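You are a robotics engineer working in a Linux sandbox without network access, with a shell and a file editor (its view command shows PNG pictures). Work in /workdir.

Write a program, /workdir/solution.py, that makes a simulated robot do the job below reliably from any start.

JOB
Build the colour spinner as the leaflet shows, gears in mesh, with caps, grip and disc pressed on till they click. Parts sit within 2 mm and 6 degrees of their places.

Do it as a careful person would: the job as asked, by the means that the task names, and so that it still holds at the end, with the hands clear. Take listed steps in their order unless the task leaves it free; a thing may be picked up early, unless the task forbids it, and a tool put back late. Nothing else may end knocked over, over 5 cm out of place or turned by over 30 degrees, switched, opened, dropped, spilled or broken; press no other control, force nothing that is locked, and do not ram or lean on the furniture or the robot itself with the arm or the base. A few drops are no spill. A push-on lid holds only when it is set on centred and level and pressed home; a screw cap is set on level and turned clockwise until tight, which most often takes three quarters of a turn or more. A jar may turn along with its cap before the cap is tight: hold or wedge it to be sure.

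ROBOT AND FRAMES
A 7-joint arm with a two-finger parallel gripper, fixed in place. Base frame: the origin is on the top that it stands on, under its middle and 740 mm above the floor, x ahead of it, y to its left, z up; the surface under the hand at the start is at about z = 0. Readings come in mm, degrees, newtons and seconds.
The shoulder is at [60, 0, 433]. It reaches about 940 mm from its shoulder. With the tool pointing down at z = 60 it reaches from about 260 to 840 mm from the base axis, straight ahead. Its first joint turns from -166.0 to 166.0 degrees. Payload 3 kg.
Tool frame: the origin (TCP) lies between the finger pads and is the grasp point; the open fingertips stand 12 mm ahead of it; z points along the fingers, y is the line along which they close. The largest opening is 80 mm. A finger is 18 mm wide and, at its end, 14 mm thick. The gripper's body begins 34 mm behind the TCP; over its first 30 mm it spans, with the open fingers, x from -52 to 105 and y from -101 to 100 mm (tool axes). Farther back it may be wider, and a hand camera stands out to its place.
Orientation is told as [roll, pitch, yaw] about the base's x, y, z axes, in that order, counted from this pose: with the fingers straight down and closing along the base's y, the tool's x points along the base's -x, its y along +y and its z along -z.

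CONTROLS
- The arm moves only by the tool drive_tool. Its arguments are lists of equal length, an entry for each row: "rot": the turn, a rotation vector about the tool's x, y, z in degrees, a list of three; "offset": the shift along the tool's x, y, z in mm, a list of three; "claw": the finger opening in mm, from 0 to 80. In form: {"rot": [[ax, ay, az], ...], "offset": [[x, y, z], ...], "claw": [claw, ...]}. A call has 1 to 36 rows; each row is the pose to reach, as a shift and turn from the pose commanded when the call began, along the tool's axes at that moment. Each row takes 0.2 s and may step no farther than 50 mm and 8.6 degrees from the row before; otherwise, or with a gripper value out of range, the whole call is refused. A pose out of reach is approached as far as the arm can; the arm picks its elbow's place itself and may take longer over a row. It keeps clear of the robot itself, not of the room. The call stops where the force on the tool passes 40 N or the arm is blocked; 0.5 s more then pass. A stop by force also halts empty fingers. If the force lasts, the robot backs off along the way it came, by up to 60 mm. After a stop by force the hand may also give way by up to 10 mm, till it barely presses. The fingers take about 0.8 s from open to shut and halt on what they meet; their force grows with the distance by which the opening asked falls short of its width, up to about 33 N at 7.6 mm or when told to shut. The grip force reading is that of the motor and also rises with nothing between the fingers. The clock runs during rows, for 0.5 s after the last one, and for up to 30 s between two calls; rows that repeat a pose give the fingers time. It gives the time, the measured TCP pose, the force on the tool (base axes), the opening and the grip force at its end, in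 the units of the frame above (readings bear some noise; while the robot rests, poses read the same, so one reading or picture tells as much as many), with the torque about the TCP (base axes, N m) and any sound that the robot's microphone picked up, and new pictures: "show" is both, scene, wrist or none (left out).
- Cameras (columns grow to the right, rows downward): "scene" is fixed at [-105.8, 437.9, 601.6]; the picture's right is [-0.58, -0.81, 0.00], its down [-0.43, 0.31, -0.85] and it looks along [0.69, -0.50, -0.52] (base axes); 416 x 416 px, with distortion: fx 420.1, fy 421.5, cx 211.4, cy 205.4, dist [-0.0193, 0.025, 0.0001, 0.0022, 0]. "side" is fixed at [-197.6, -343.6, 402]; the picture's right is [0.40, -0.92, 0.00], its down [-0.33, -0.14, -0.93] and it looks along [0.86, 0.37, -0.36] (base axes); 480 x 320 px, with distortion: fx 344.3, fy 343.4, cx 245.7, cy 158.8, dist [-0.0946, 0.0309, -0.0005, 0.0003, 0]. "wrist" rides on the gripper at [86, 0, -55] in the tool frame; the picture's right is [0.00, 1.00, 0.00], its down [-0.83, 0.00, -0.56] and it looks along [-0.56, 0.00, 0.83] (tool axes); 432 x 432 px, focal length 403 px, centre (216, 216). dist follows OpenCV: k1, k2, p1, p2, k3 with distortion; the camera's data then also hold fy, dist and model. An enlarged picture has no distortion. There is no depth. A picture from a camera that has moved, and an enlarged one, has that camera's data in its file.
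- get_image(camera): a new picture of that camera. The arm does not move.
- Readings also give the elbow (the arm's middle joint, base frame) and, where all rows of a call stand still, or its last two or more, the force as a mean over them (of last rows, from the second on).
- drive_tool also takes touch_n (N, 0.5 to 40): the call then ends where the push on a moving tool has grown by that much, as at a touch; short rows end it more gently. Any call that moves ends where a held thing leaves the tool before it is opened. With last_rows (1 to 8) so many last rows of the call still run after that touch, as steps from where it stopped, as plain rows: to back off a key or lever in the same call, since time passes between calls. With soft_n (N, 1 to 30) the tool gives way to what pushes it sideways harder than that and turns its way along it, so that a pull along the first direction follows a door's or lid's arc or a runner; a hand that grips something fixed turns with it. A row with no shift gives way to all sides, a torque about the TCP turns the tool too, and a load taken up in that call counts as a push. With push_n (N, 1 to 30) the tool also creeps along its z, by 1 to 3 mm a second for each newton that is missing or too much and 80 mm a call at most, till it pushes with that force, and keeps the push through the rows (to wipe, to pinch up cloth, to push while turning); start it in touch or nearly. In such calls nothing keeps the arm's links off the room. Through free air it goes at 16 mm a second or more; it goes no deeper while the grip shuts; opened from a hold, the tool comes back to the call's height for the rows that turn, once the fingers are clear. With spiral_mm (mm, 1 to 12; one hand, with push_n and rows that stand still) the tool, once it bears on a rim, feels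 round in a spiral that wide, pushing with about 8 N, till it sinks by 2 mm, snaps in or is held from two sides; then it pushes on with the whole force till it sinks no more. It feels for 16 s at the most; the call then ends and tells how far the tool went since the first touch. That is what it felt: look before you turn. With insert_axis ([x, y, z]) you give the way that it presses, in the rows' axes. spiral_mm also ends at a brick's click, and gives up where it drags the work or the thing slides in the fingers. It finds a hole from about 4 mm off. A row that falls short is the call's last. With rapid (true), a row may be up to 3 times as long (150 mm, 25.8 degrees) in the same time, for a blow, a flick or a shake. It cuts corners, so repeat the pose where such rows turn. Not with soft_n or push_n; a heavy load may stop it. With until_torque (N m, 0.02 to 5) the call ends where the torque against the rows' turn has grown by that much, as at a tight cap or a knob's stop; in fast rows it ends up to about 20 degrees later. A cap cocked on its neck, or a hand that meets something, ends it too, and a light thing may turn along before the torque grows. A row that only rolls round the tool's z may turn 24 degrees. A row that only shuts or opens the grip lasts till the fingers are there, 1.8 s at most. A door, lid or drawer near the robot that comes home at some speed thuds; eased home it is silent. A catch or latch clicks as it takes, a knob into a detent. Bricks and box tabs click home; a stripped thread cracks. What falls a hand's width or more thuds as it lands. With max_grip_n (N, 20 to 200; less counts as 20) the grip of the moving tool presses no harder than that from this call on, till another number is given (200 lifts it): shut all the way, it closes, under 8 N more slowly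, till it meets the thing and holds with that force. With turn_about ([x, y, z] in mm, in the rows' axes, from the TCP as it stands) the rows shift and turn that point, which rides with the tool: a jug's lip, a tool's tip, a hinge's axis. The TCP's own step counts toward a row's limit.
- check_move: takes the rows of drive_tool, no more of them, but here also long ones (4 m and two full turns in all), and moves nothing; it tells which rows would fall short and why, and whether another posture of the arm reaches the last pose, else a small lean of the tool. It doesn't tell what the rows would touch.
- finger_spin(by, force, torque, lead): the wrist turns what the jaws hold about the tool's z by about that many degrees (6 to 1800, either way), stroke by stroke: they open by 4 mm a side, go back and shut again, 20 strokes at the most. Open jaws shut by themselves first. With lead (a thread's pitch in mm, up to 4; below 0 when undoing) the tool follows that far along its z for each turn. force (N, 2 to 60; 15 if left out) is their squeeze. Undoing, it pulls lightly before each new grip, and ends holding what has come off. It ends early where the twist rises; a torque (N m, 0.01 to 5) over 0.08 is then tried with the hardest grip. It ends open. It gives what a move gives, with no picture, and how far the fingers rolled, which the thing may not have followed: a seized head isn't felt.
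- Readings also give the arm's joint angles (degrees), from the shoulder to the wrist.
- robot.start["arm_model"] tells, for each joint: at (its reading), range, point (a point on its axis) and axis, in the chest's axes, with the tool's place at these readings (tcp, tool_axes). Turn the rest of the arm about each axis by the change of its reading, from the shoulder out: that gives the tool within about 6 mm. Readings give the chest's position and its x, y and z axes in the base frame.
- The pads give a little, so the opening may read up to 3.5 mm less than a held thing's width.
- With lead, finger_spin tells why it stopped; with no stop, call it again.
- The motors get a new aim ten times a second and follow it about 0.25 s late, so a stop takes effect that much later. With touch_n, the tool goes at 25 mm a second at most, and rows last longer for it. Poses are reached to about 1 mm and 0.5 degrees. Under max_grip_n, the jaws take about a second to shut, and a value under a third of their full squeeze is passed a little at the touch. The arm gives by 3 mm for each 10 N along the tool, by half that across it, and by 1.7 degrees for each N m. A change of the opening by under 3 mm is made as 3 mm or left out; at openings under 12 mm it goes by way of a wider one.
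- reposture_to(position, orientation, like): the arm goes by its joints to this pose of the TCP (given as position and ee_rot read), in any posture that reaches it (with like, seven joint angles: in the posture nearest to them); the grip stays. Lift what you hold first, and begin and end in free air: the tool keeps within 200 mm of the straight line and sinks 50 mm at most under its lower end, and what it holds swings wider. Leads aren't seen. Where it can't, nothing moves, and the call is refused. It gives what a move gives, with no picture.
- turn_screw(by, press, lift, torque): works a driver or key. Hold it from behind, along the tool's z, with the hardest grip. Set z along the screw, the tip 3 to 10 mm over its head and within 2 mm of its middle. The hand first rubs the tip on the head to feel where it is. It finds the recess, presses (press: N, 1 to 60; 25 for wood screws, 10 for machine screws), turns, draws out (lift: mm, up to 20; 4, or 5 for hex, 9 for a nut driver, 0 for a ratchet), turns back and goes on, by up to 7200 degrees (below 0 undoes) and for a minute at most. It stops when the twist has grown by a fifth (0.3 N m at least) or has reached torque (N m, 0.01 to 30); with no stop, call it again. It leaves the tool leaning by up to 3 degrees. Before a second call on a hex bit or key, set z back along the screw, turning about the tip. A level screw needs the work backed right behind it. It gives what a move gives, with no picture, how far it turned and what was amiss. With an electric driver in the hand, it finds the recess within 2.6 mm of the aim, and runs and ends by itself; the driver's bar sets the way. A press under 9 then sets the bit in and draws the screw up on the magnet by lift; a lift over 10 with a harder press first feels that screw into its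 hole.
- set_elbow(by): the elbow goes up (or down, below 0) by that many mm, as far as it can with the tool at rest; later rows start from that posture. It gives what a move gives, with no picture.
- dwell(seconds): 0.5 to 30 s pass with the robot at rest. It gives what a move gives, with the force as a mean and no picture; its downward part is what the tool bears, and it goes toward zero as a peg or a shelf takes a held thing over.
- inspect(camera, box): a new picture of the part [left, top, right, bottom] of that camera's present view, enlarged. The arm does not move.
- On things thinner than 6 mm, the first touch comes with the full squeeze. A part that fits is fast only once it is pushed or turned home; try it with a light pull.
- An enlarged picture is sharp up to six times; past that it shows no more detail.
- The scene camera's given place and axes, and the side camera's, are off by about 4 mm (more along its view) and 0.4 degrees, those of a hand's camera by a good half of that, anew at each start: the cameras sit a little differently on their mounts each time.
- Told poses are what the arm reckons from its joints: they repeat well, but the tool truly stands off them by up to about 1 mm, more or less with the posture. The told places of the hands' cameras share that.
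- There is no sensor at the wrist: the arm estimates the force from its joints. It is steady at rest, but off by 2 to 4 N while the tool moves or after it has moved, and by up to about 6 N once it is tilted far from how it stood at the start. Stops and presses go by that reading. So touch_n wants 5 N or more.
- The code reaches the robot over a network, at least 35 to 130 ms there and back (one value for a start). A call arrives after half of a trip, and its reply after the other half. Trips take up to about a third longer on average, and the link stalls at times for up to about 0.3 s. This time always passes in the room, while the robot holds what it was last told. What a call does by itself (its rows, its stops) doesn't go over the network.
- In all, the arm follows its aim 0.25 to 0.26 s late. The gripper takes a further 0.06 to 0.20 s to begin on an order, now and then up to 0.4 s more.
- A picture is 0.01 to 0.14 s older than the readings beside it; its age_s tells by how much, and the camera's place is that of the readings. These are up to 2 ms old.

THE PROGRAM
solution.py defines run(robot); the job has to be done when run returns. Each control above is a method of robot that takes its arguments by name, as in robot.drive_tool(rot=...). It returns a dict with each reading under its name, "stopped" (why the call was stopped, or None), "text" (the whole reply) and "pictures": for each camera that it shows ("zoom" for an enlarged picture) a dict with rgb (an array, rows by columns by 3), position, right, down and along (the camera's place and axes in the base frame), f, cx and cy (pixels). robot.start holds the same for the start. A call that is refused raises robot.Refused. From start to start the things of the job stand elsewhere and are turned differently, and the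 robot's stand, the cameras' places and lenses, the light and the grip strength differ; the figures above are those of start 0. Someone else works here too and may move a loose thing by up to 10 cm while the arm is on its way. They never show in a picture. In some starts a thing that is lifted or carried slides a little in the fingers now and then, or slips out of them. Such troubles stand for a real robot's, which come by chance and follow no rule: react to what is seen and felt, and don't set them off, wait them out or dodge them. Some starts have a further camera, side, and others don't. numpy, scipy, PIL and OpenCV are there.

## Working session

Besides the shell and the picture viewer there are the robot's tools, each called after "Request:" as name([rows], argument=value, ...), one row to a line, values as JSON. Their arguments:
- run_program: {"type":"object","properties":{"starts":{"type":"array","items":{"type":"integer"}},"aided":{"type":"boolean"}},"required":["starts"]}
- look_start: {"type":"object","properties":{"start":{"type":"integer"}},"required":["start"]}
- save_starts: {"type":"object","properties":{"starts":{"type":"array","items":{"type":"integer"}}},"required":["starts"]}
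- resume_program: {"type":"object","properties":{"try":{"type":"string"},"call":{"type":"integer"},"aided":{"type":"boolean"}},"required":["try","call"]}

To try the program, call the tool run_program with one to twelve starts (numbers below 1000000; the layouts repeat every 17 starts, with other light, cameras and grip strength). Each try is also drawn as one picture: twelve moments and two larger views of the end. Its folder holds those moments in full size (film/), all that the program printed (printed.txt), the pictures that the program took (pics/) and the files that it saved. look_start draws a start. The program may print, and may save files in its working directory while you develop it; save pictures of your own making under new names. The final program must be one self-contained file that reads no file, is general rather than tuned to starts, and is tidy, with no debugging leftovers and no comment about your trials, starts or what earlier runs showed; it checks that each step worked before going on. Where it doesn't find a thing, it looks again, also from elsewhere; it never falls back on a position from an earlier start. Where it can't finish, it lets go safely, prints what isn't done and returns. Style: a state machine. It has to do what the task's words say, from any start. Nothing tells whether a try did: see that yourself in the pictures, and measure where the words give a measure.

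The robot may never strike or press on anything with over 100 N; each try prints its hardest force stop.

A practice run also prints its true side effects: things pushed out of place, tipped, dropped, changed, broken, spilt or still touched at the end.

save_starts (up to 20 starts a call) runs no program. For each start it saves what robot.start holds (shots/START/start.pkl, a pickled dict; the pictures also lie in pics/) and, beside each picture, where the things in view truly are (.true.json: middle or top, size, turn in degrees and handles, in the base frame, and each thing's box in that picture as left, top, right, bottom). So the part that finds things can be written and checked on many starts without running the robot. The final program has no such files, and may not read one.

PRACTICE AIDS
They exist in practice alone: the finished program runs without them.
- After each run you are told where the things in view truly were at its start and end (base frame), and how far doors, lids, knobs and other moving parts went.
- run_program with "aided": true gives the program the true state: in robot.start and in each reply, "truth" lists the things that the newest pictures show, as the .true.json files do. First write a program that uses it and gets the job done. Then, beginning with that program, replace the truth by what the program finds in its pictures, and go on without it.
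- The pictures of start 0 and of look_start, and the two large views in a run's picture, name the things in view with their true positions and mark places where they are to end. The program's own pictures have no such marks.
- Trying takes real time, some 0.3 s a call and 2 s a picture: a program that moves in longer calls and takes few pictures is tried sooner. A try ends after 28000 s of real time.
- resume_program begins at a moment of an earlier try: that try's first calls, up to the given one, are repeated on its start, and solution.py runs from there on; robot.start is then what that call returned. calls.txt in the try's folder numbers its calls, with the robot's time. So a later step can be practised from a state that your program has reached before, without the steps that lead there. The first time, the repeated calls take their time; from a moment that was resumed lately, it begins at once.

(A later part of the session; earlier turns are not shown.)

Request:
run_program(starts=[38,50,35,36,41,46,49])

```text
start 38: the program ran to its end; ended at 1275 s after 642 calls; force stops 0; side effects: none; picture: runs/017_start38/film.png
truly, at the start (base frame, mm): gear plate middle [390.0, 308.0, 46.0], turned -135.0 degrees; tall pinion middle [307.0, 368.0, 38.0], turned 89.0 degrees; short spacer middle [479.0, 442.0, 17.0], turned 138.0 degrees; medium spacer middle [217.0, 193.0, 22.0], turned -38.0 degrees; long spacer middle [458.0, 549.0, 27.0], turned -92.0 degrees; double gear middle [542.0, 497.0, 22.0], turned -107.0 degrees; double gear middle [212.0, 118.0, 22.0], turned -135.0 degrees; crank gear middle [287.0, 144.0, 25.0], turned 36.0 degrees; axle cap middle [492.0, 567.0, 19.0], turned 69.0 degrees; axle cap middle [513.0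, 401.0, 19.0], turned 50.0 degrees; axle cap middle [101.0, 231.0, 7.0], turned -135.0 degrees; crank grip middle [544.0, 309.0, 8.0], turned 162.0 degrees; colour disc middle [399.0, 455.0, 18.0], turned -135.0 degrees; gear project board middle [362.0, 336.0, 10.0], turned -135.0 degrees
truly, at the end (base frame, mm): gear plate middle [390.0, 307.0, 46.0], turned -135.0 degrees; tall pinion middle [427.0, 343.0, 48.0], turned 89.0 degrees; short spacer middle [403.0, 319.0, 27.0], turned -152.0 degrees; medium spacer middle [378.0, 294.0, 32.0], turned 3.0 degrees; long spacer middle [515.0, 479.0, 27.0], turned -101.0 degrees; double gear middle [402.0, 319.0, 42.0], turned 101.0 degrees; double gear middle [378.0, 295.0, 52.0], turned -129.0 degrees; crank gear middle [287.0, 144.0, 25.0], turned 36.0 degrees; axle cap middle [492.0, 567.0, 19.0], turned 69.0 degrees; axle cap middle [513.0, 401.0, 19.0], turned 50.0 degrees; axle cap middle [101.0, 231.0, 7.0], turned -135.0 degrees; crank grip middle [544.0, 309.0, 8.0], turned 162.0 degrees; colour disc middle [399.0, 455.0, 18.0], turned -135.0 degrees; gear project board middle [362.0, 336.0, 10.0], turned -135.0 degrees; colour spinner leaflet middle [599.0, 108.0, 133.0], turned -138.0 degrees; duster middle [879.0, 466.0, 20.0], its own corners [[933.0, 451.0, 6.0], [912.0, 368.0, 1.0], [898.0, 483.0, 40.0], [896.0, 557.0, 1.0]], 20% lying open
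Not done: long spacer on axle D; crank gear on axle D; axle cap on axle B; axle cap on axle C; axle cap on axle D; crank grip on the crank gear; colour disc on the tall pinion

start 50: the program ran to its end; ended at 1226 s after 525 calls; force stops 0; side effects: none; picture: runs/017_start50/film.png
truly, at the start (base frame, mm): gear plate middle [392.0, 308.0, 46.0], turned -135.0 degrees; tall pinion middle [286.0, 365.0, 38.0], turned 141.0 degrees; short spacer middle [454.0, 532.0, 17.0], turned -118.0 degrees; medium spacer middle [319.0, 122.0, 10.0], turned -69.0 degrees; long spacer middle [499.0, 442.0, 27.0], turned 131.0 degrees; double gear middle [547.0, 515.0, 22.0], turned 50.0 degrees; double gear middle [216.0, 117.0, 22.0], turned -135.0 degrees; crank gear middle [291.0, 62.0, 13.0], turned 55.0 degrees; axle cap middle [433.0, 584.0, 7.0], turned 58.0 degrees; axle cap middle [447.0, 186.0, 7.0], turned 86.0 degrees; axle cap middle [65.0, 225.0, 7.0], turned -129.0 degrees; crank grip middle [532.0, 340.0, 8.0], turned 35.0 degrees; colour disc middle [401.0, 455.0, 18.0], turned -135.0 degrees; gear project board middle [364.0, 336.0, 10.0], turned -135.0 degrees
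truly, at the end (base frame, mm): gear plate middle [392.0, 308.0, 46.0], turned -135.0 degrees; tall pinion middle [429.0, 344.0, 48.0], turned 151.0 degrees; short spacer middle [566.0, 432.0, 17.0], turned -120.0 degrees; medium spacer middle [319.0, 122.0, 10.0], turned -69.0 degrees; long spacer middle [499.0, 442.0, 27.0], turned 131.0 degrees; double gear middle [547.0, 515.0, 22.0], turned 50.0 degrees; double gear middle [216.0, 117.0, 22.0], turned -135.0 degrees; crank gear middle [291.0, 62.0, 13.0], turned 55.0 degrees; axle cap middle [433.0, 584.0, 7.0], turned 58.0 degrees; axle cap middle [447.0, 186.0, 7.0], turned 86.0 degrees; axle cap middle [65.0, 225.0, 7.0], turned -129.0 degrees; crank grip middle [532.0, 340.0, 8.0], turned 35.0 degrees; colour disc middle [401.0, 455.0, 18.0], turned -135.0 degrees; gear project board middle [364.0, 336.0, 10.0], turned -135.0 degrees; duster middle [879.0, 466.0, 20.0], its own corners [[933.0, 451.0, 6.0], [912.0, 368.0, 1.0], [898.0, 483.0, 40.0], [896.0, 557.0, 1.0]], 20% lying open; colour spinner leaflet middle [543.0, 52.0, 133.0], turned -139.0 degrees
Not done: short spacer on axle B; blue gear on axle B; medium spacer on axle C; yellow gear on axle C; long spacer on axle D; crank gear on axle D; axle cap on axle B; axle cap on axle C; axle cap on axle D; crank grip on the crank gear; colour disc on the tall pinion

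start 35: the program ran to its end; ended at 1226 s after 617 calls; force stops 0; side effects: none; picture: runs/017_start35/film.png
truly, at the start (base frame, mm): gear plate middle [308.0, -393.0, 46.0], turned 135.0 degrees; tall pinion middle [327.0, -580.0, 11.0], turned -55.0 degrees; short spacer middle [617.0, -460.0, 5.0], turned -30.0 degrees; medium spacer middle [205.0, -188.0, 22.0], turned -157.0 degrees; long spacer middle [542.0, -463.0, 27.0], turned -125.0 degrees; double gear middle [494.0, -535.0, 22.0], turned 32.0 degrees; double gear middle [117.0, -216.0, 22.0], turned 135.0 degrees; crank gear middle [187.0, -286.0, 25.0], turned 135.0 degrees; axle cap middle [583.0, -425.0, 7.0], turned -48.0 degrees; axle cap middle [214.0, -478.0, 7.0], turned -174.0 degrees; axle cap middle [210.0, -101.0, 19.0], turned 178.0 degrees; crank grip middle [329.0, -523.0, 8.0], turned 15.0 degrees; colour disc middle [455.0, -401.0, 18.0], turned 135.0 degrees; gear project board middle [336.0, -364.0, 10.0], turned 135.0 degrees; colour spinner leaflet middle [28.0, -511.0, 133.0], turned 129.0 degrees
truly, at the end (base frame, mm): gear plate middle [308.0, -393.0, 46.0], turned 135.0 degrees; tall pinion middle [344.0, -429.0, 48.0], turned -25.0 degrees; medium spacer middle [295.0, -380.0, 32.0], turned -116.0 degrees; long spacer middle [482.0, -515.0, 27.0], turned -140.0 degrees; double gear middle [320.0, -405.0, 42.0], turned -128.0 degrees; double gear middle [295.0, -381.0, 52.0], turned 155.0 degrees; crank gear middle [187.0, -286.0, 25.0], turned 135.0 degrees; axle cap middle [583.0, -425.0, 7.0], turned -48.0 degrees; axle cap middle [214.0, -478.0, 7.0], turned -174.0 degrees; axle cap middle [210.0, -101.0, 19.0], turned 178.0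 degrees; crank grip middle [329.0, -523.0, 8.0], turned 15.0 degrees; colour disc middle [455.0, -401.0, 18.0], turned 135.0 degrees; gear project board middle [336.0, -364.0, 10.0], turned 135.0 degrees; duster middle [466.0, -879.0, 20.0], its own corners [[451.0, -933.0, 6.0], [368.0, -912.0, 1.0], [483.0, -898.0, 40.0], [557.0, -896.0, 1.0]], 20% lying open
Not done: long spacer on axle D; crank gear on axle D; axle cap on axle B; axle cap on axle C; axle cap on axle D; crank grip on the crank gear; colour disc on the tall pinion

start 36: the program ran to its end; ended at 1170 s after 573 calls; force stops 0; side effects: none; picture: runs/017_start36/film.png
truly, at the start (base frame, mm): gear plate middle [392.0, 308.0, 46.0], turned -135.0 degrees; tall pinion middle [494.0, 378.0, 38.0], turned -132.0 degrees; short spacer middle [453.0, 544.0, 17.0], turned 32.0 degrees; medium spacer middle [213.0, 196.0, 22.0], turned -68.0 degrees; long spacer middle [472.0, 627.0, 15.0], turned 14.0 degrees; double gear middle [528.0, 475.0, 22.0], turned 56.0 degrees; double gear middle [216.0, 117.0, 22.0], turned -135.0 degrees; crank gear middle [287.0, 82.0, 19.0], turned -147.0 degrees; axle cap middle [435.0, 592.0, 7.0], turned 40.0 degrees; axle cap middle [337.0, 428.0, 19.0], turned -171.0 degrees; axle cap middle [139.0, 226.0, 19.0], turned 140.0 degrees; crank grip middle [307.0, 239.0, 19.0], turned -32.0 degrees; colour disc middle [401.0, 455.0, 18.0], turned -135.0 degrees; gear project board middle [364.0, 336.0, 10.0], turned -135.0 degrees; colour spinner leaflet middle [571.0, 74.0, 133.0], turned -132.0 degrees
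truly, at the end (base frame, mm): gear plate middle [392.0, 308.0, 46.0], turned -135.0 degrees; tall pinion middle [429.0, 344.0, 48.0], turned -132.0 degrees; short spacer middle [405.0, 320.0, 27.0], turned 109.0 degrees; medium spacer middle [380.0, 295.0, 32.0], turned -27.0 degrees; long spacer middle [516.0, 481.0, 27.0], turned 23.0 degrees; double gear middle [405.0, 320.0, 42.0], turned -107.0 degrees; double gear middle [380.0, 295.0, 52.0], turned -117.0 degrees; crank gear middle [287.0, 82.0, 19.0], turned -147.0 degrees; axle cap middle [435.0, 592.0, 7.0], turned 40.0 degrees; axle cap middle [337.0, 428.0, 19.0], turned -171.0 degrees; axle cap middle [139.0, 226.0, 19.0], turned 140.0 degrees; crank grip middle [307.0, 239.0, 19.0], turned -32.0 degrees; colour disc middle [401.0, 455.0, 18.0], turned -135.0 degrees; gear project board middle [364.0, 336.0, 10.0], turned -135.0 degrees; duster middle [879.0, 466.0, 20.0], its own corners [[933.0, 451.0, 6.0], [912.0, 368.0, 1.0], [898.0, 483.0, 40.0], [896.0, 557.0, 1.0]], 20% lying open; colour spinner leaflet middle [571.0, 74.0, 133.0], turned -132.0 degrees
Not done: long spacer on axle D; crank gear on axle D; axle cap on axle B; axle cap on axle C; axle cap on axle D; crank grip on the crank gear; colour disc on the tall pinion

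start 41: the program ran to its end; ended at 1138 s after 568 calls; force stops 0; side effects: none; picture: runs/017_start41/film.png
truly, at the start (base frame, mm): gear plate middle [428.0, 272.0, 46.0], turned -135.0 degrees; tall pinion middle [605.0, 312.0, 26.0], turned -168.0 degrees; short spacer middle [523.0, 579.0, 5.0], turned 145.0 degrees; medium spacer middle [251.0, 176.0, 22.0], turned 167.0 degrees; long spacer middle [481.0, 552.0, 15.0], turned 65.0 degrees; double gear middle [608.0, 508.0, 22.0], turned 172.0 degrees; double gear middle [251.0, 81.0, 22.0], turned -135.0 degrees; crank gear middle [346.0, 115.0, 25.0], turned -19.0 degrees; axle cap middle [532.0, 443.0, 19.0], turned -70.0 degrees; axle cap middle [420.0, 135.0, 7.0], turned 84.0 degrees; axle cap middle [198.0, 132.0, 19.0], turned -150.0 degrees; crank grip middle [247.0, 245.0, 20.0], turned 174.0 degrees; colour disc middle [436.0, 419.0, 18.0], turned -135.0 degrees; colour spinner leaflet middle [692.0, 127.0, 133.0], turned -145.0 degrees
truly, at the end (base frame, mm): gear plate middle [428.0, 272.0, 46.0], turned -135.0 degrees; tall pinion middle [465.0, 309.0, 48.0], turned -168.0 degrees; medium spacer middle [416.0, 260.0, 32.0], turned -150.0 degrees; long spacer middle [601.0, 396.0, 27.0], turned 66.0 degrees; double gear middle [440.0, 284.0, 42.0], turned -2.0 degrees; double gear middle [416.0, 260.0, 52.0], turned -116.0 degrees; crank gear middle [347.0, 115.0, 25.0], turned -19.0 degrees; axle cap middle [532.0, 443.0, 19.0], turned -70.0 degrees; axle cap middle [420.0, 135.0, 7.0], turned 84.0 degrees; axle cap middle [198.0, 132.0, 19.0], turned -150.0 degrees; crank grip middle [247.0, 244.0, 20.0], turned -121.0 degrees; colour disc middle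 [436.0, 419.0, 18.0], turned -135.0 degrees; gear project board middle [400.0, 301.0, 10.0], turned -135.0 degrees; colour spinner leaflet middle [692.0, 127.0, 133.0], turned -145.0 degrees; duster middle [914.0, 430.0, 20.0], its own corners [[968.0, 416.0, 6.0], [947.0, 333.0, 1.0], [933.0, 448.0, 40.0], [931.0, 521.0, 1.0]], 20% lying open
Not done: long spacer on axle D; crank gear on axle D; axle cap on axle B; axle cap on axle C; axle cap on axle D; crank grip on the crank gear; colour disc on the tall pinion

start 46: the program ran to its end; ended at 1177 s after 453 calls; force stops 0; side effects: none; picture: runs/017_start46/film.png
truly, at the start (base frame, mm): gear plate middle [495.0, -60.0, 46.0], turned -180.0 degrees; tall pinion middle [620.0, -148.0, 26.0], turned -42.0 degrees; short spacer middle [651.0, 111.0, 5.0], turned 141.0 degrees; medium spacer middle [280.0, 23.0, 22.0], turned 12.0 degrees; long spacer middle [662.0, 50.0, 27.0], turned -66.0 degrees; double gear middle [760.0, -26.0, 22.0], turned -43.0 degrees; double gear middle [235.0, -70.0, 22.0], turned -180.0 degrees; crank gear middle [271.0, -161.0, 13.0], turned 97.0 degrees; axle cap middle [698.0, 111.0, 7.0], turned 121.0 degrees; axle cap middle [382.0, -77.0, 19.0], turned 69.0 degrees; axle cap middle [231.0, 74.0, 19.0], turned -151.0 degrees; crank grip middle [493.0, 46.0, 20.0], turned -79.0 degrees; colour disc middle [605.0, 38.0, 18.0], turned -180.0 degrees; colour spinner leaflet middle [516.0, -328.0, 133.0], turned -178.0 degrees; gear project board middle [495.0, -20.0, 10.0], turned -180.0 degrees
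truly, at the end (base frame, mm): gear plate middle [495.0, -60.0, 46.0], turned -180.0 degrees; tall pinion middle [547.0, -60.0, 48.0], turned -42.0 degrees; short spacer middle [374.0, 24.0, 17.0], turned 164.0 degrees; medium spacer middle [280.0, 23.0, 22.0], turned 12.0 degrees; long spacer middle [662.0, 50.0, 27.0], turned -66.0 degrees; double gear middle [760.0, -26.0, 22.0], turned -43.0 degrees; double gear middle [235.0, -70.0, 22.0], turned -180.0 degrees; crank gear middle [271.0, -161.0, 13.0], turned 97.0 degrees; axle cap middle [698.0, 111.0, 7.0], turned 121.0 degrees; axle cap middle [382.0, -77.0, 19.0], turned 69.0 degrees; axle cap middle [231.0, 74.0, 19.0], turned -151.0 degrees; crank grip middle [495.0, 44.0, 20.0], turned -42.0 degrees; colour disc middle [605.0, 38.0, 18.0], turned -180.0 degrees; gear project board middle [495.0, -20.0, 10.0], turned -180.0 degrees; colour spinner leaflet middle [516.0, -328.0, 133.0], turned -178.0 degrees
Not done: short spacer on axle B; blue gear on axle B; medium spacer on axle C; yellow gear on axle C; long spacer on axle D; crank gear on axle D; axle cap on axle B; axle cap on axle C; axle cap on axle D; crank grip on the crank gear; colour disc on the tall pinion

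start 49: the program ran to its end; ended at 1443 s after 774 calls; force stops 0; side effects: none; picture: runs/017_start49/film.png
truly, at the start (base frame, mm): gear plate middle [308.0, -393.0, 46.0], turned 135.0 degrees; tall pinion middle [390.0, -487.0, 38.0], turned 170.0 degrees; short spacer middle [567.0, -401.0, 5.0], turned 110.0 degrees; medium spacer middle [175.0, -291.0, 22.0], turned 120.0 degrees; long spacer middle [614.0, -487.0, 15.0], turned 124.0 degrees; double gear middle [488.0, -554.0, 22.0], turned 56.0 degrees; double gear middle [117.0, -216.0, 22.0], turned 135.0 degrees; crank gear middle [100.0, -313.0, 13.0], turned -129.0 degrees; axle cap middle [530.0, -509.0, 19.0], turned -76.0 degrees; axle cap middle [334.0, -287.0, 19.0], turned 66.0 degrees; axle cap middle [180.0, -117.0, 19.0], turned -102.0 degrees; crank grip middle [181.0, -368.0, 12.0], turned -94.0 degrees; colour disc middle [455.0, -401.0, 18.0], turned 135.0 degrees; gear project board middle [336.0, -364.0, 10.0], turned 135.0 degrees; colour spinner leaflet middle [49.0, -490.0, 133.0], turned 129.0 degrees
truly, at the end (base frame, mm): gear plate middle [308.0, -393.0, 46.0], turned 135.0 degrees; tall pinion middle [345.0, -430.0, 48.0], turned 140.0 degrees; medium spacer middle [296.0, -381.0, 32.0], turned 17.0 degrees; long spacer middle [272.0, -356.0, 37.0], turned -133.0 degrees; double gear middle [320.0, -405.0, 42.0], turned -75.0 degrees; double gear middle [296.0, -381.0, 52.0], turned 145.0 degrees; crank gear middle [271.0, -356.0, 65.0], turned 134.0 degrees; axle cap middle [474.0, -509.0, 19.0], turned -71.0 degrees; axle cap middle [320.0, -405.0, 58.0], turned -107.0 degrees; axle cap middle [180.0, -117.0, 19.0], turned -102.0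 degrees; crank grip middle [181.0, -368.0, 12.0], turned -94.0 degrees; colour disc middle [455.0, -401.0, 18.0], turned 135.0 degrees; gear project board middle [336.0, -364.0, 10.0], turned 135.0 degrees; duster middle [466.0, -879.0, 20.0], its own corners [[451.0, -933.0, 6.0], [368.0, -912.0, 1.0], [483.0, -898.0, 40.0], [557.0, -896.0, 1.0]], 20% lying open; colour spinner leaflet middle [49.0, -490.0, 133.0], turned 129.0 degrees
Not done: axle cap on axle C; axle cap on axle D; crank grip on the crank gear; colour disc on the tall pinion
```

```bash
cd /workdir; dev/an.py 17 | cut -c1-170
```

```text
017_start50 #525 t1226 cpu701 kuS_aLS_.agcDagcDagcDagcDagcDagcDagcDagcDagcDagcDagcDagcDagcDagcDagcDagcDagcDagcDagcDagcDaF
017_start49 #774 t1442 cpu601 ku_.agcD..agcD..agcDagcDagccccccDa..:agcDagcDagcDagcDagcDagcDagcDagcDagcDagcDagcDagcDagcDagcDagcDagcDagcDagcDagcDagcDaF
    axle capC| v83 held axle cap q0.72 moved [-0.4 0.3 7.5] turned [ 0.7 0.4 -0. ] 0.2s
017_start41 #568 t1138 cpu544 ffku_.....agcDagcDagcDagcDagcDagcDagcDagcDagcDagcDagcDagcDagcDagcDagcDagcDagcDagcDagcDagcDaF
017_start36 #573 t1170 cpu586 ku_.agcD....agcDagcDagcDagcDagcDagcDagcDagcDagcDagcDagcDagcDagcDagcDagcDagcDagcDagcLS_agcDagcDaF
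    yellow gearC| v31 held yellow gear q0.68 moved [-1.9 -0.2 4. ] turned [0.1 0.8 0. ] 0.5s
    long spacerD| #530 {} t1074 [514.4, 482.1, 106.9] F [-1.3, -2.8, 0.8] op 0.0 stopped in row 3: the held thing left the tool; the commanded pose is now the measured 
017_start38 #642 t1275 cpu602 kuS_.aLS_agcD...agccD.agcDagcDagcDagcDagcDagcDagcDagcDagcDagcDagcDagcDagcDagcDagcDagcDagcDagcDagcDagcDaF
    short spacerB| #160 {push_n: 10, spiral_mm: 4} t256 [403.1, 319.1, 38.4] F [-1.5, -1.5, 3.4] op 14.8 the tool went since the first touch: [0.0, -1.6, -29.9] | stoppe
017_start46 #453 t1177 cpu701 ku_.agcDagcDagcDagcDagcDagcDagcDagcDagcDagcDagcDagcDagcDagcDagcDagcDagcDagcDagcDagcDaF
017_start35 #617 t1226 cpu598 ku_agcDagcLS_.agcD....agcDagcDagcDagcDagcDagcDagcDagcDagcLS_agcDagcDagcDagcDagcDagcDagcDagcDagcDagcDagcDaF
    tall pinionA| #90 {} t103 [365.7, -403.5, 141.3] F [0.8, 0.9, -1.0] op 0.0 stopped in row 4: the held thing left the tool; the commanded pose is now the measured on
    tall pinionA| TRAVEL FAILED [ 351.9 -427.1 148.6] y18 p5 r-0 at [ 365.2 -403.9 141.3] y18 p5 r0 [-59.1, 26.1, 5.5, 133.1, -17.9, 23.4, -55.8]
    long spacerD| #412 {} t748 [480.9, -516.3, 89.1] F [-0.9, 0.2, 0.0] op 0.0 stopped in row 2: the held thing left the tool; the commanded pose is now the measured on
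    long spacerD| TRAVEL FAILED [ 480.2 -516.8 89.1] y-125 p0 r0 at [ 480.5 -516.7 89.2] y-125 p-0 r-0 [-48.7, 50.6, -2.2, 95.8, 2.9, 33.6, 72.6]
```

```bash
cd /workdir && ls && ls src dev && wc -l src/*.py && ls runs | tail -20
```

```text
dev
pics
runs
shots
solution.py
src
start0
tools_show.py
dev:
an.py
ba.py
base.py
bench.py
benches.pkl
build.sh
cal.pkl
col.py
collect.py
data.py
draw.py
e1.py
e2.py
e3.py
e4.py
e5.py
e6.py
ed.py
grid.py
lg.sh
lib.py
prof.py
rect.py
refit.py
t_ba.py
t_dbg.py
t_dims.py
t_dims2.py
t_fit.py
t_plan.py
t_plate.py
t_spot.py
t_stand.py
t_tip.py
tail.py
views.py
x1.py

src:
a_core.py
b_robot.py
c_kit.py
d_view.py
e_fit.py
f_spot.py
g_plan.py
h_eye.py
i_builder.py
  152 src/a_core.py
  225 src/b_robot.py
  157 src/c_kit.py
  168 src/d_view.py
  212 src/e_fit.py
   58 src/f_spot.py
  493 src/g_plan.py
  123 src/h_eye.py
  423 src/i_builder.py
 2011 total
015_start2
015_start3
015_start5
015_start6
015_start7
016_start10
016_start11
016_start13
016_start14
016_start16
016_start4
016_start8
016_start9
017_start35
017_start36
017_start38
017_start41
017_start46
017_start49
017_start50
```

```bash
cd /workdir && head -c 5000 runs/017_start46/log.txt
```

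```text
> CALIBRATE #5 t4 cpu1 
   #14 set_e {'by': 150} t17 [425.1, -5.6, 140.5] F [1.4, 1.7, 0.2] op 80.2 out of reach, approached as far as the arm can: row 1
   #20 set_e {'by': 150} t28 [494.4, -88.6, 157.6] F [1.6, -0.8, 1.6] op 80.2 out of reach, approached as far as the arm can: row 1
   #25 set_e {'by': 150} t32 [495.0, -16.3, 161.9] F [-0.8, 2.4, -0.8] op 80.2 out of reach, approached as far as the arm can: row 1
> SURVEY #33 t39 cpu3 
   v0 loose colour disc q0.81 [-110.3  -98.3   12. ] tilt0.0 spin-179.9  0.2s
   v1 loose blue gear q0.64 [-264.9  -34.1   12. ] tilt0.0 spin-43.5  1.1s
   v2 loose tall pinion q0.63 [-124.9   87.5    0. ] tilt0.1 spin173.6  1.2s
   v3 loose long spacer q0.76 [-167.3 -110.1   12. ] tilt0.1 spin-179.4  0.6s
   v4 loose short spacer q0.78 [-156.9 -170.7   -0. ] tilt0.1 spin-179.1  0.6s
   v5 loose medium spacer q0.53 [-405.4  179.9    9.1] tilt95.8 spin31.5  0.8s
   v6 loose axle cap q0.78 [-203.1 -170.8    0. ] tilt0.0 spin179.6  0.6s
   v7 loose crank gear q0.66 [223.9 100.5   0. ] tilt0.0 spin-83.3  1.4s
   v8 loose crank grip q0.77 [  9.6 -96.2  19.5] tilt90.1 spin-131.5  0.6s
   v9 loose axle cap q0.80 [112.9  16.8  12. ] tilt0.1 spin178.7  0.6s
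   v10 loose yellow gear q0.65 [259.8  10.1  12. ] tilt0.1 spin179.9  1.3s
   v11 loose medium spacer q0.74 [214.8 -82.8  12. ] tilt0.1 spin-173.9  0.6s
   v12 loose axle cap q0.80 [ 263.7 -133.8   12. ] tilt0.1 spin-178.5  0.8s
> NEXT_STEP #63 t69 cpu14 
> APPROACH #63 t69 cpu14 tall pinion on axle A
   plan grasp [ 620.4 -147.4   39.5] y60 p0 r0 c1 0.3s
   v13 loose tall pinion q0.68 [-125.1   87.8   -0. ] tilt0.2 spin173.9  0.9s
   plan grasp [ 620.5 -147.7   39.5] y60 p-0 r0 c0 0.3s
> GRASP #67 t77 cpu16 
   #69 drive {'touch_n': 8} t82 [620.0, -147.4, 39.7] F [1.9, 0.0, 1.8] op 28.9 
> CARRY #72 t86 cpu16 
   plan fitting [547.1 -59.9  61.5] y60 p-0 r-0 c0 0.0s
   v14 held tall pinion q0.55 moved [ 0.  -0.   0.6] turned [-0.1 -0.1  0. ]  0.4s
   plate moved -0.12 -0.10 -0.00deg
   v15 sight axle tip q0.79 True
   plan fitting [547.2 -59.7  62.1] y60 p0 r-0 c0 0.0s
> INSERT #77 t89 cpu16 
   #81 drive {'touch_n': 16.0} t96 [546.7, -59.5, 61.6] F [0.5, 1.3, 2.5] op 13.3 
> VERIFY #84 t99 cpu16 
   plate moved 0.22 0.03 -0.05deg
   v16 upright tall pinion q0.70 [-51.7   0.2  22. ] tilt0.3 spin174.3  0.3s
> NEXT_STEP #89 t105 cpu17 
> APPROACH #89 t105 cpu17 short spacer on axle B
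   plan grasp [652.3 110.9  14.4] y-70 p-0 r0 c63 14.2s
   #90 set_e {'by': 150} t121 [481.1, -10.2, 141.4] F [2.2, 0.0, 0.9] op 79.4 out of reach, approached as far as the arm can: row 1
   v17 loose short spacer q0.72 [-156.3 -171.    -0. ] tilt0.1 spin-179.0  0.4s
   plan grasp [651.8 111.1  14.4] y-70 p0 r0 c63 13.9s
> GRASP #94 t125 cpu45 
   #96 drive {'touch_n': 8} t144 [651.5, 110.9, 14.5] F [0.7, -1.3, 0.7] op 30.0 
> CARRY #99 t147 cpu45 
   plan fitting None 1.2s
   plan setting_down [375.4  25.2  26.5] y-70 p0 r0 c13 0.1s
   v18 held short spacer q0.73 moved [-0.1 -0.   1. ] turned [-0.2  0.2 -0. ]  0.2s
   plan fitting None 1.4s
   plan setting_down [375.4  25.3  27.5] y-70 p-0 r-0 c6 0.0s
> SET_DOWN #103 t153 cpu49 
   #105 drive {'touch_n': 6} t158 [375.5, 25.3, 27.5] F [1.1, -0.5, 2.7] op 15.2 
> APPROACH #108 t161 cpu49 short spacer on axle B
   plan grasp [376.   24.9  26.5] y-70 p-0 r0 c63 16.2s
   v19 loose short spacer q0.74 [119.5 -85.5  12. ] tilt0.1 spin179.9  0.4s
   plan grasp [375.9  25.8  26.4] y-70 p0 r0 c63 15.1s
> GRASP #112 t180 cpu80 
   #114 drive {'touch_n': 8} t199 [375.4, 25.8, 26.6] F [0.9, -0.1, 1.0] op 28.1 
> CARRY #117 t203 cpu80 
   plan fitting None 1.2s
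   plan setting_down [375.4  25.2  26.5] y-70 p0 r0 c5 0.0s
   v20 held short spacer q0.73 moved [-0.6 -0.   0.7] turned [-0.2  0.2  0. ]  0.2s
   plan fitting None 1.2s
   plan setting_down [375.3  25.7  27.2] y-70 p-0 r-0 c6 0.0s
> SET_DOWN #121 t207 cpu83 
   #123 drive {'touch_n': 6} t211 [375.1, 25.8, 27.0] F [1.3, -0.4, 2.2] op 15.2 
> APPROACH #126 t215 cpu83 short spacer on axle B
   plan grasp [375.7  25.   26.4] y-70 p-0 r0 c63 15.4s
   v21 loose short spacer q0.74 [120.1 -84.9  12. ] tilt0.1 spin-179.5  0.4s
   plan grasp [375.3  25.2  26.4] y-70 p0 r0 c63 14.7s
> GRASP #130 t232 cpu113 
   #132 drive {'touch_n': 8} t252 [374.8, 25.5, 26.8] F [1.7, -0.3, 3.1] op 28.1 
> CARRY #135 t255 cpu113 
   plan fitting None 1.2s
   plan setting_down [375.4  25.2  26.5] y-70 p0 r0 c5 0.0s
   v22 held short spacer q0.73 moved [-0.8 -0.1 -0. ] turned [0.1 0.4 0. ]  0.2s
   plan fitting None 1.1s
   plan setting_down [375.2  26.   26.5] y-70 p-0 r0 c6 0.0s
> SET_DOWN #139 t259 cpu116 
   #141 drive {'touch_n': 6} t263 [374.5, 26.3, 26.3] F [1.5, 0.0, 1.4] op 15.2 
> APPROACH #144 t267 cpu116 short spacer on axle B
   plan grasp [375.3  25.2  26.4] y-70 p0 r-0 c63 14.2s
   v23 loose short spacer q0.74 [120.7 -85.4  12. ] tilt0.1 spin179.6  0.3s
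   plan grasp [374.7  25.7  26.4] y-70 p0 r0 c63 13.9s
> GRASP #148 t283 cpu145 
   #150 drive {'touch_n': 8} t302 [374.
```

```bash
cd /workdir && cat src/a_core.py src/b_robot.py
```

```text
"""Builds the colour spinner: finds the kit with the wrist camera and fits its parts in the leaflet's order.

Lengths are in mm and angles in degrees. A pose is a 4 x 4 matrix. A part's frame has its origin in
the middle of its foot and z along its bore. The plate's frame lies on the table under the plate's
middle, with x from axle A to axle D.
"""
from collections import Counter
from dataclasses import dataclass, replace
from enum import Enum, auto
from functools import lru_cache
from itertools import product

import cv2
import numpy as np
from scipy.optimize import least_squares
from scipy.spatial.transform import Rotation

X, Y, Z = np.eye(3)
DOWN = np.diag([-1.0, 1.0, -1.0])


# ---------------------------------------------------------------- geometry

def unit(v):
    return np.asarray(v, float) / np.linalg.norm(v)


def wrap(angle, period=360.0):
    return (angle + period / 2) % period - period / 2


def turn(vector):
    """The rotation matrix of a rotation vector."""
    return cv2.Rodrigues(np.radians(np.asarray(vector, float)))[0]


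def turn_vector(matrix):
    return Rotation.from_matrix(matrix).as_rotvec(degrees=True)


def swing(a, b):
    """The rotation vector of the shortest turn that takes direction a to direction b."""
    normal = np.cross(a, b)
    size = np.linalg.norm(normal)
    return (normal / size if size > 1e-9 else X) * np.degrees(np.arctan2(size, np.dot(a, b)))


def angle_between(a, b):
    return float(np.linalg.norm(swing(a, b)))


def turn_between(a, b):
    """The angle by which two poses are turned against each other."""
    return float(np.degrees(np.arccos(np.clip((np.trace(a[:3, :3].T @ b[:3, :3]) - 1) / 2, -1, 1))))


def distance_between(a, b):
    return float(np.linalg.norm(a[:3, 3] - b[:3, 3]))


def heading(v):
    return float(np.degrees(np.arctan2(v[1], v[0])))


def pose(position=(0, 0, 0), axes=np.eye(3)):
    result = np.eye(4)
    result[:3, :3], result[:3, 3] = axes, position
    return result


def inverse(frame):
    return pose(-frame[:3, :3].T @ frame[:3, 3], frame[:3, :3].T)


def apply(frame, points):
    return np.asarray(points, float) @ frame[:3, :3].T + frame[:3, 3]


def shifted(frame, step):
    return pose(frame[:3, 3] + step, frame[:3, :3])


def gap(a, b):
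    """The level distance between two points."""
    return float(np.hypot(a[0] - b[0], a[1] - b[1]))


def tool_axes(yaw, pitch=0.0):
    """Fingers down, turned by yaw; a positive pitch raises the camera's side of the hand."""
    return turn(Z * yaw) @ turn(Y * pitch) @ DOWN


def lean_and_yaw(axes):
    lean = swing(-Z, axes[:, 2])
    return lean, heading(-(turn(-lean) @ axes)[:, 0])


def ring(radius, z, count=48, x=0.0):
    angles = np.arange(count) * 2 * np.pi / count
    return np.stack([x + radius * np.cos(angles), radius * np.sin(angles), np.full(count, float(z))], 1)


def box_skin(low, high, spacing):
    """Points on the faces of a box."""
    ticks = [np.linspace(a, b, int(np.ceil((b - a) / spacing)) + 1) for a, b in zip(low, high)]
    points = np.stack(np.meshgrid(*ticks), -1).reshape(-1, 3)
    return points[(np.isclose(points, low) | np.isclose(points, high)).any(1)]


class Solid:
    """A box or an upright cylinder about a pose, for distance checks."""

    def __init__(self, frame, half, round_=False):
        self.frame, self.half, self.round = frame, np.asarray(half, float), round_
        self.middle = frame[:3, 3]
        self.reach = float(np.linalg.norm(self.half))
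        self.top = self.middle[2] + float(np.abs(frame[2, :3]) @ self.half)

    @staticmethod
    def box(frame, low, high):
        low, high = np.asarray(low, float), np.asarray(high, float)
        return Solid(frame @ pose((low + high) / 2), (high - low) / 2)

    @staticmethod
    def rod(frame, radius, bottom, top, x=0.0, y=0.0):
        return Solid(frame @ pose((x, y, (bottom + top) / 2)), (radius, radius, (top - bottom) / 2), True)

    def distance(self, points):
        local = np.abs((points - self.middle) @ self.frame[:3, :3])
        if self.round:
            over = np.stack([np.hypot(local[..., 0], local[..., 1]), local[..., 2]], -1) - self.half[1:]
        else:
            over = local - self.half
        return np.linalg.norm(np.maximum(over, 0), axis=-1) + np.minimum(over.max(-1), 0)


def clearance(balls, solids, limit=30.0):
    """The least distance between balls (rows of x, y, z, radius) and solids, up to a limit."""
    middle = balls[:, :3].mean(0)
    spread = float((np.linalg.norm(balls[:, :3] - middle, axis=1) + balls[:, 3]).max())
    for solid in solids:
        if solid.distance(middle) - spread < limit:
            limit = min(limit, float((solid.distance(balls[:, :3]) - balls[:, 3]).min()))
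    return limit


def as_balls(points, radius):
    return np.column_stack([points, np.full(len(points), float(radius))])


def moved_balls(frame, balls):
    return np.column_stack([apply(frame, balls[:, :3]), balls[:, 3]])


# ---------------------------------------------------------------- the robot

TIP = 12.0
OPEN = 80.0
CAMERA_MOUNT = pose((85.6, 0.0, -54.65), np.array([[0, 1, 0], [-0.8271, 0, -0.5621], [-0.5621, 0, 0.8271]]).T)
CAMERA_SLANT = 34.2
STAND = [Solid.box(np.eye(4), (-300, -131, 70), (150, 217, 102)),
         Solid.rod(np.eye(4), 105, 0, 100, 40),
         Solid.rod(np.eye(4), 85, 100, 500, 60)]


@lru_cache(maxsize=None)
def finger_balls(opening):
    pad = box_skin((-9, 0, -6), (9, 14, TIP), 2.3)
    pad[:, 2] = np.minimum(pad[:, 2], TIP + 7 - np.abs(pad[:, 0]))
    finger = np.vstack([as_balls(pad, 0), as_balls(box_skin((-10, 10, -34), (10, 26, -10), 4), 1)])
    finger[:, 1] += opening / 2
    return np.vstack([finger, finger * (1, -1, 1, 1)])


@lru_cache(maxsize=None)
def body_balls():
    """The gripper's body with the box on its back, the camera on its stalk and the flange."""
    body = box_skin((-19, -102, -108), (19, 104, -34), 9)
    body[:, 0] *= 1 + (-34 - body[:, 2]) / 150
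    camera = apply(CAMERA_MOUNT, box_skin((-13, -14, -27), (13, 14, -3), 7))
    return np.vstack([as_balls(np.vstack([body, camera, box_skin((-52, -13, -84), (-29, 13, -47), 7)]), 3),
                      as_balls(np.linspace((30, 0, -95), (85, 0, -73), 7), 9),
                      [[0, 0, -140, 52], [0, -55, -135, 40]]])


@lru_cache(maxsize=None)
def hand_balls(opening):
    return np.vstack([finger_balls(opening), body_balls()])


class Kinematics:
    """The arm's joint chain, to tell beforehand whether a pose lies well within reach."""

    def __init__(self, start):
        model, chest = start['arm_model'], np.array(start['chest position'])
        self.at = np.array(model['at'])
        self.low, self.high = np.array(model['range']).T
        self.points, self.axes = np.array(model['point']) + chest, np.array([unit(a) for a in model['axis']])
        self.tool = pose(np.array(model['tcp']) + chest, np.array(model['tool_axes']).T)
        self.shoulder = self.points[0]

    def chain(self, joints):
        frame, points, axes = np.eye(4), [], []
        for point, axis, change in zip(self.points, self.axes, joints - self.at):
            points.append(apply(frame, point))
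            axes.append(frame[:3, :3] @ axis)
            rotation = turn(axis * change)
            frame = frame @ pose(point - rotation @ point, rotation)
        return frame @ self.tool, np.array(points), np.array(axes)

    def azimuth(self, position):
        return heading(position - self.shoulder)

    def easiest_yaw(self, frame):
        return self.azimuth(frame[:3, 3]) - (self.low[6] + self.high[6]) / 2

    def unwound(self, frame):
        """The tool's lean and its yaw, the latter on the turn that the last joint can follow."""
        lean, yaw = lean_and_yaw(frame[:3, :3])
        middle = self.easiest_yaw(frame)
        return lean, middle + wrap(yaw - middle)

    def solve(self, frame):
        """Joint angles for a pose, with the elbow up, the wrist bent and no joint near its end; else None."""
        azimuth = self.azimuth(frame[:3, 3])
        lean, yaw = self.unwound(frame)
        rest = np.array([azimuth, 30, 0, 125, 0, 30, azimuth - yaw])
        room = np.array([10, 10, 10, 7, 50, 8, 14])
        joints = rest.copy()
        weights = np.array([1, 1, 0.25, 1, 0.7, 1, 1])
        for _ in range(30):
            tool, points, axes = self.chain(joints)
            error = np.r_[frame[:3, 3] - tool[:3, 3], 4 * turn_vector(frame[:3, :3] @ tool[:3, :3].T)]
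            if np.abs(error).max() < 1:
                easy = abs(joints[2]) < 45 and abs(joints[5]) > 9 and gap(points[5], self.shoulder) > 160
                return joints if easy else None
            jacobian = np.vstack([np.radians(np.cross(axes, tool[:3, 3] - points)).T, 4 * axes.T]) * weights
            step = weights * (jacobian.T @ np.linalg.solve(jacobian @ jacobian.T + 0.02 * np.eye(6), error))
            joints = np.clip(joints + step * min(1, 25 / np.abs(step).max()), self.low + room, self.high - room)
        return None

    def arm_balls(self, joints):
        """The wrist and the forearm."""
        tool, points, axes = self.chain(joints)
        wrist = points[5]
        return np.vstack([as_balls(np.linspace(wrist, apply(tool, (0, 0, -215)), 3), 62),
                          as_balls(np.linspace(wrist, wrist - 300 * axes[4], 6), 70),
                          as_balls(wrist + np.outer((-60, 60), axes[5]), 55)])


class Arm:
    """Moves the tool to poses of the base frame."""

    def __init__(self, robot):
        self.robot = robot
        self.kinematics = Kinematics(robot.start)
        self.claw = OPEN
        self.aim, self.clicks = None, 0
        self.offset, self.comparisons = np.zeros(3), 0
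        self.take(robot.start, None)
        self.home_azimuth = heading(self.at[:3, 3])

    def take(self, reply, aim):
        """Takes in a reply, and keeps the estimate of the commanded pose close to the readings."""
        self.reply = reply
        axes = Rotation.from_euler('xyz', reply['ee_rot'], degrees=True).as_matrix() @ DOWN
        self.at = pose(reply['position'] + self.offset, axes)
        self.opening = reply['opening']
        self.stopped = reply['stopped']
        self.clicks += any(line.startswith('heard') and ('snap' in line or 'click' in line) for line in reply['text'].splitlines())
        self.arrived = aim is not None and not self.stopped and self.is_near(aim, 2.5, 1.3)
        if self.arrived:
            error = turn_vector(self.at[:3, :3] @ aim[:3, :3].T)
            self.aim = pose(aim[:3, 3] + 0.25 * (self.at - aim)[:3, 3], turn(0.25 * error) @ aim[:3, :3])
        else:
            self.aim = self.at
        return self.arrived

    def compare(self, camera):
        """Learns by how much the readings stand off the places told for the wrist camera."""
        self.comparisons += 1
        change = (camera @ inverse(CAMERA_MOUNT) - self.at)[:3, 3] / self.comparisons
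        self.offset, self.at, self.aim = self.offset + change, shifted(self.at, change), shifted(self.aim, change)

    def make_up(self, share):
        """Lets the next move make up for a share of the last one's level error."""
        self.aim = shifted(self.aim, share * (self.at - self.aim)[:3, 3] * (1, 1, 0))

    def is_near(self, frame, distance, angle):
        return distance_between(self.at, frame) < distance and turn_between(self.at, frame) < angle

    def rows(self, poses):
        steps, turns = [inverse(self.aim) @ frame for frame in poses], [np.zeros(3)]
        for step in steps:
            vector = turn_vector(step[:3, :3])
            long_way = vector * (1 - 360 / max(np.linalg.norm(vector), 1e-9))
            turns.append(min(vector, long_way, key=lambda way: np.linalg.norm(way - turns[-1])))
        return dict(rot=[vector.tolist() for vector in turns[1:]],
                    offset=[step[:3, 3].tolist() for step in steps], claw=[float(self.claw)] * len(steps))

    def follow(self, poses, **options):
        for first in range(0, len(poses), 23):
            batch = poses[first:first + 23]
            if not self.take(self.robot.drive_tool(**self.rows(batch), **options), batch[-1]):
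                break
        return self.arrived

    def line(self, start, goal, step=42.0):
        shift, twist = (goal - start)[:3, 3], turn_vector(goal[:3, :3] @ start[:3, :3].T)
        count = int(np.ceil(max(np.linalg.norm(shift) / step, np.linalg.norm(twist) / 7.5, 1e-6)))
        return [pose(start[:3, 3] + shift * share, turn(twist * share) @ start[:3, :3])
                for share in np.arange(1, count + 1) / count]

    def arc(self, start, goal):
        """Poses from start to goal that keep round the shoulder and turn the way that the wrist can."""
        shoulder = self.kinematics.shoulder

        def values(frame):
            lean, yaw = self.kinematics.unwound(frame)
            return np.r_[gap(frame[:3, 3], shoulder), self.kinematics.azimuth(frame[:3, 3]), frame[2, 3], yaw, lean]

        first, last = values(start), values(goal)
        change = last - first
        length = np.linalg.norm([change[0], np.radians(change[1]) * max(first[0], last[0]), change[2]])
        count = int(np.ceil(max(length / 42, (abs(change[3]) + np.linalg.norm(change[4:])) / 7.5, 1e-6)))
        return [pose(shoulder * (1, 1, 0) + turn(Z * v[1]) @ (v[0], 0, v[2]), turn(v[4:]) @ tool_axes(v[3]))
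                for v in np.linspace(first, last, count + 1)[1:]]

    def move(self, *goals, step=42.0, **options):
        """Goes in straight lines through the goals."""
        poses = []
        for goal in goals:
            poses += self.line(poses[-1] if poses else self.aim, goal, step)
        return self.follow(poses, **options)

    def can_follow(self, poses):
        poses = poses[::-1][::int(np.ceil(len(poses) / 36))][::-1]
        return 'would fall short' not in str(self.robot.check_move(**self.rows(poses)))

    def is_twisted(self):
        """Whether the arm's posture is far from the plain one for its pose."""
        joints = self.kinematics.solve(self.at)
        return joints is None or np.abs(joints - self.reply['joint angles']).max() > 25

    def untwist(self):
        """Rises high and takes the plain posture there, with the fingers down."""
        self.move(shifted(self.aim, Z * max(0, 330 - self.aim[2, 3])))
        position, shoulder = self.at[:3, 3], self.kinematics.shoulder
        position = (shoulder + (position - shoulder) * np.clip(gap(position, shoulder), 380, 600) / gap(position, shoulder))
        frame = pose((*position[:2], 350))
        easiest = self.kinematics.easiest_yaw(frame)
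        yaw = np.clip(self.kinematics.unwound(self.at)[1], easiest - 120, easiest + 120)
        frame[:3, :3] = tool_axes(yaw)
        joints = self.kinematics.solve(frame)
        like = {} if joints is None else {'like': joints.tolist()}
        self.take(self.robot.reposture_to(position=frame[:3, 3].tolist(), orientation=[0, 0, wrap(yaw)], **like), frame)

    def set_claw(self, opening):
        self.claw = opening
        return self.follow([self.aim] * 2)

    def press(self, force, **options):
        """Pushes straight down with a force."""
        down = (-self.aim[2, :3]).tolist()
        self.take(self.robot.drive_tool(**self.rows([self.aim] * 10), push_n=force, insert_axis=down, **options), None)

    def ease(self):
        """Takes most of a downward push off, by the way that the arm has given."""
        self.move(shifted(self.aim, Z * 0.3 * max(self.reply['contact_force'][2], 0)), step=5)

    def raise_elbow(self):
        """Keeps the elbow from wandering off to the side."""
        if abs(self.reply['joint angles'][2]) > 20:
            self.take(self.robot.set_elbow(by=150), self.aim)

    def rest(self, seconds=0.5):
        return self.take(self.robot.dwell(seconds=seconds), self.aim)
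```

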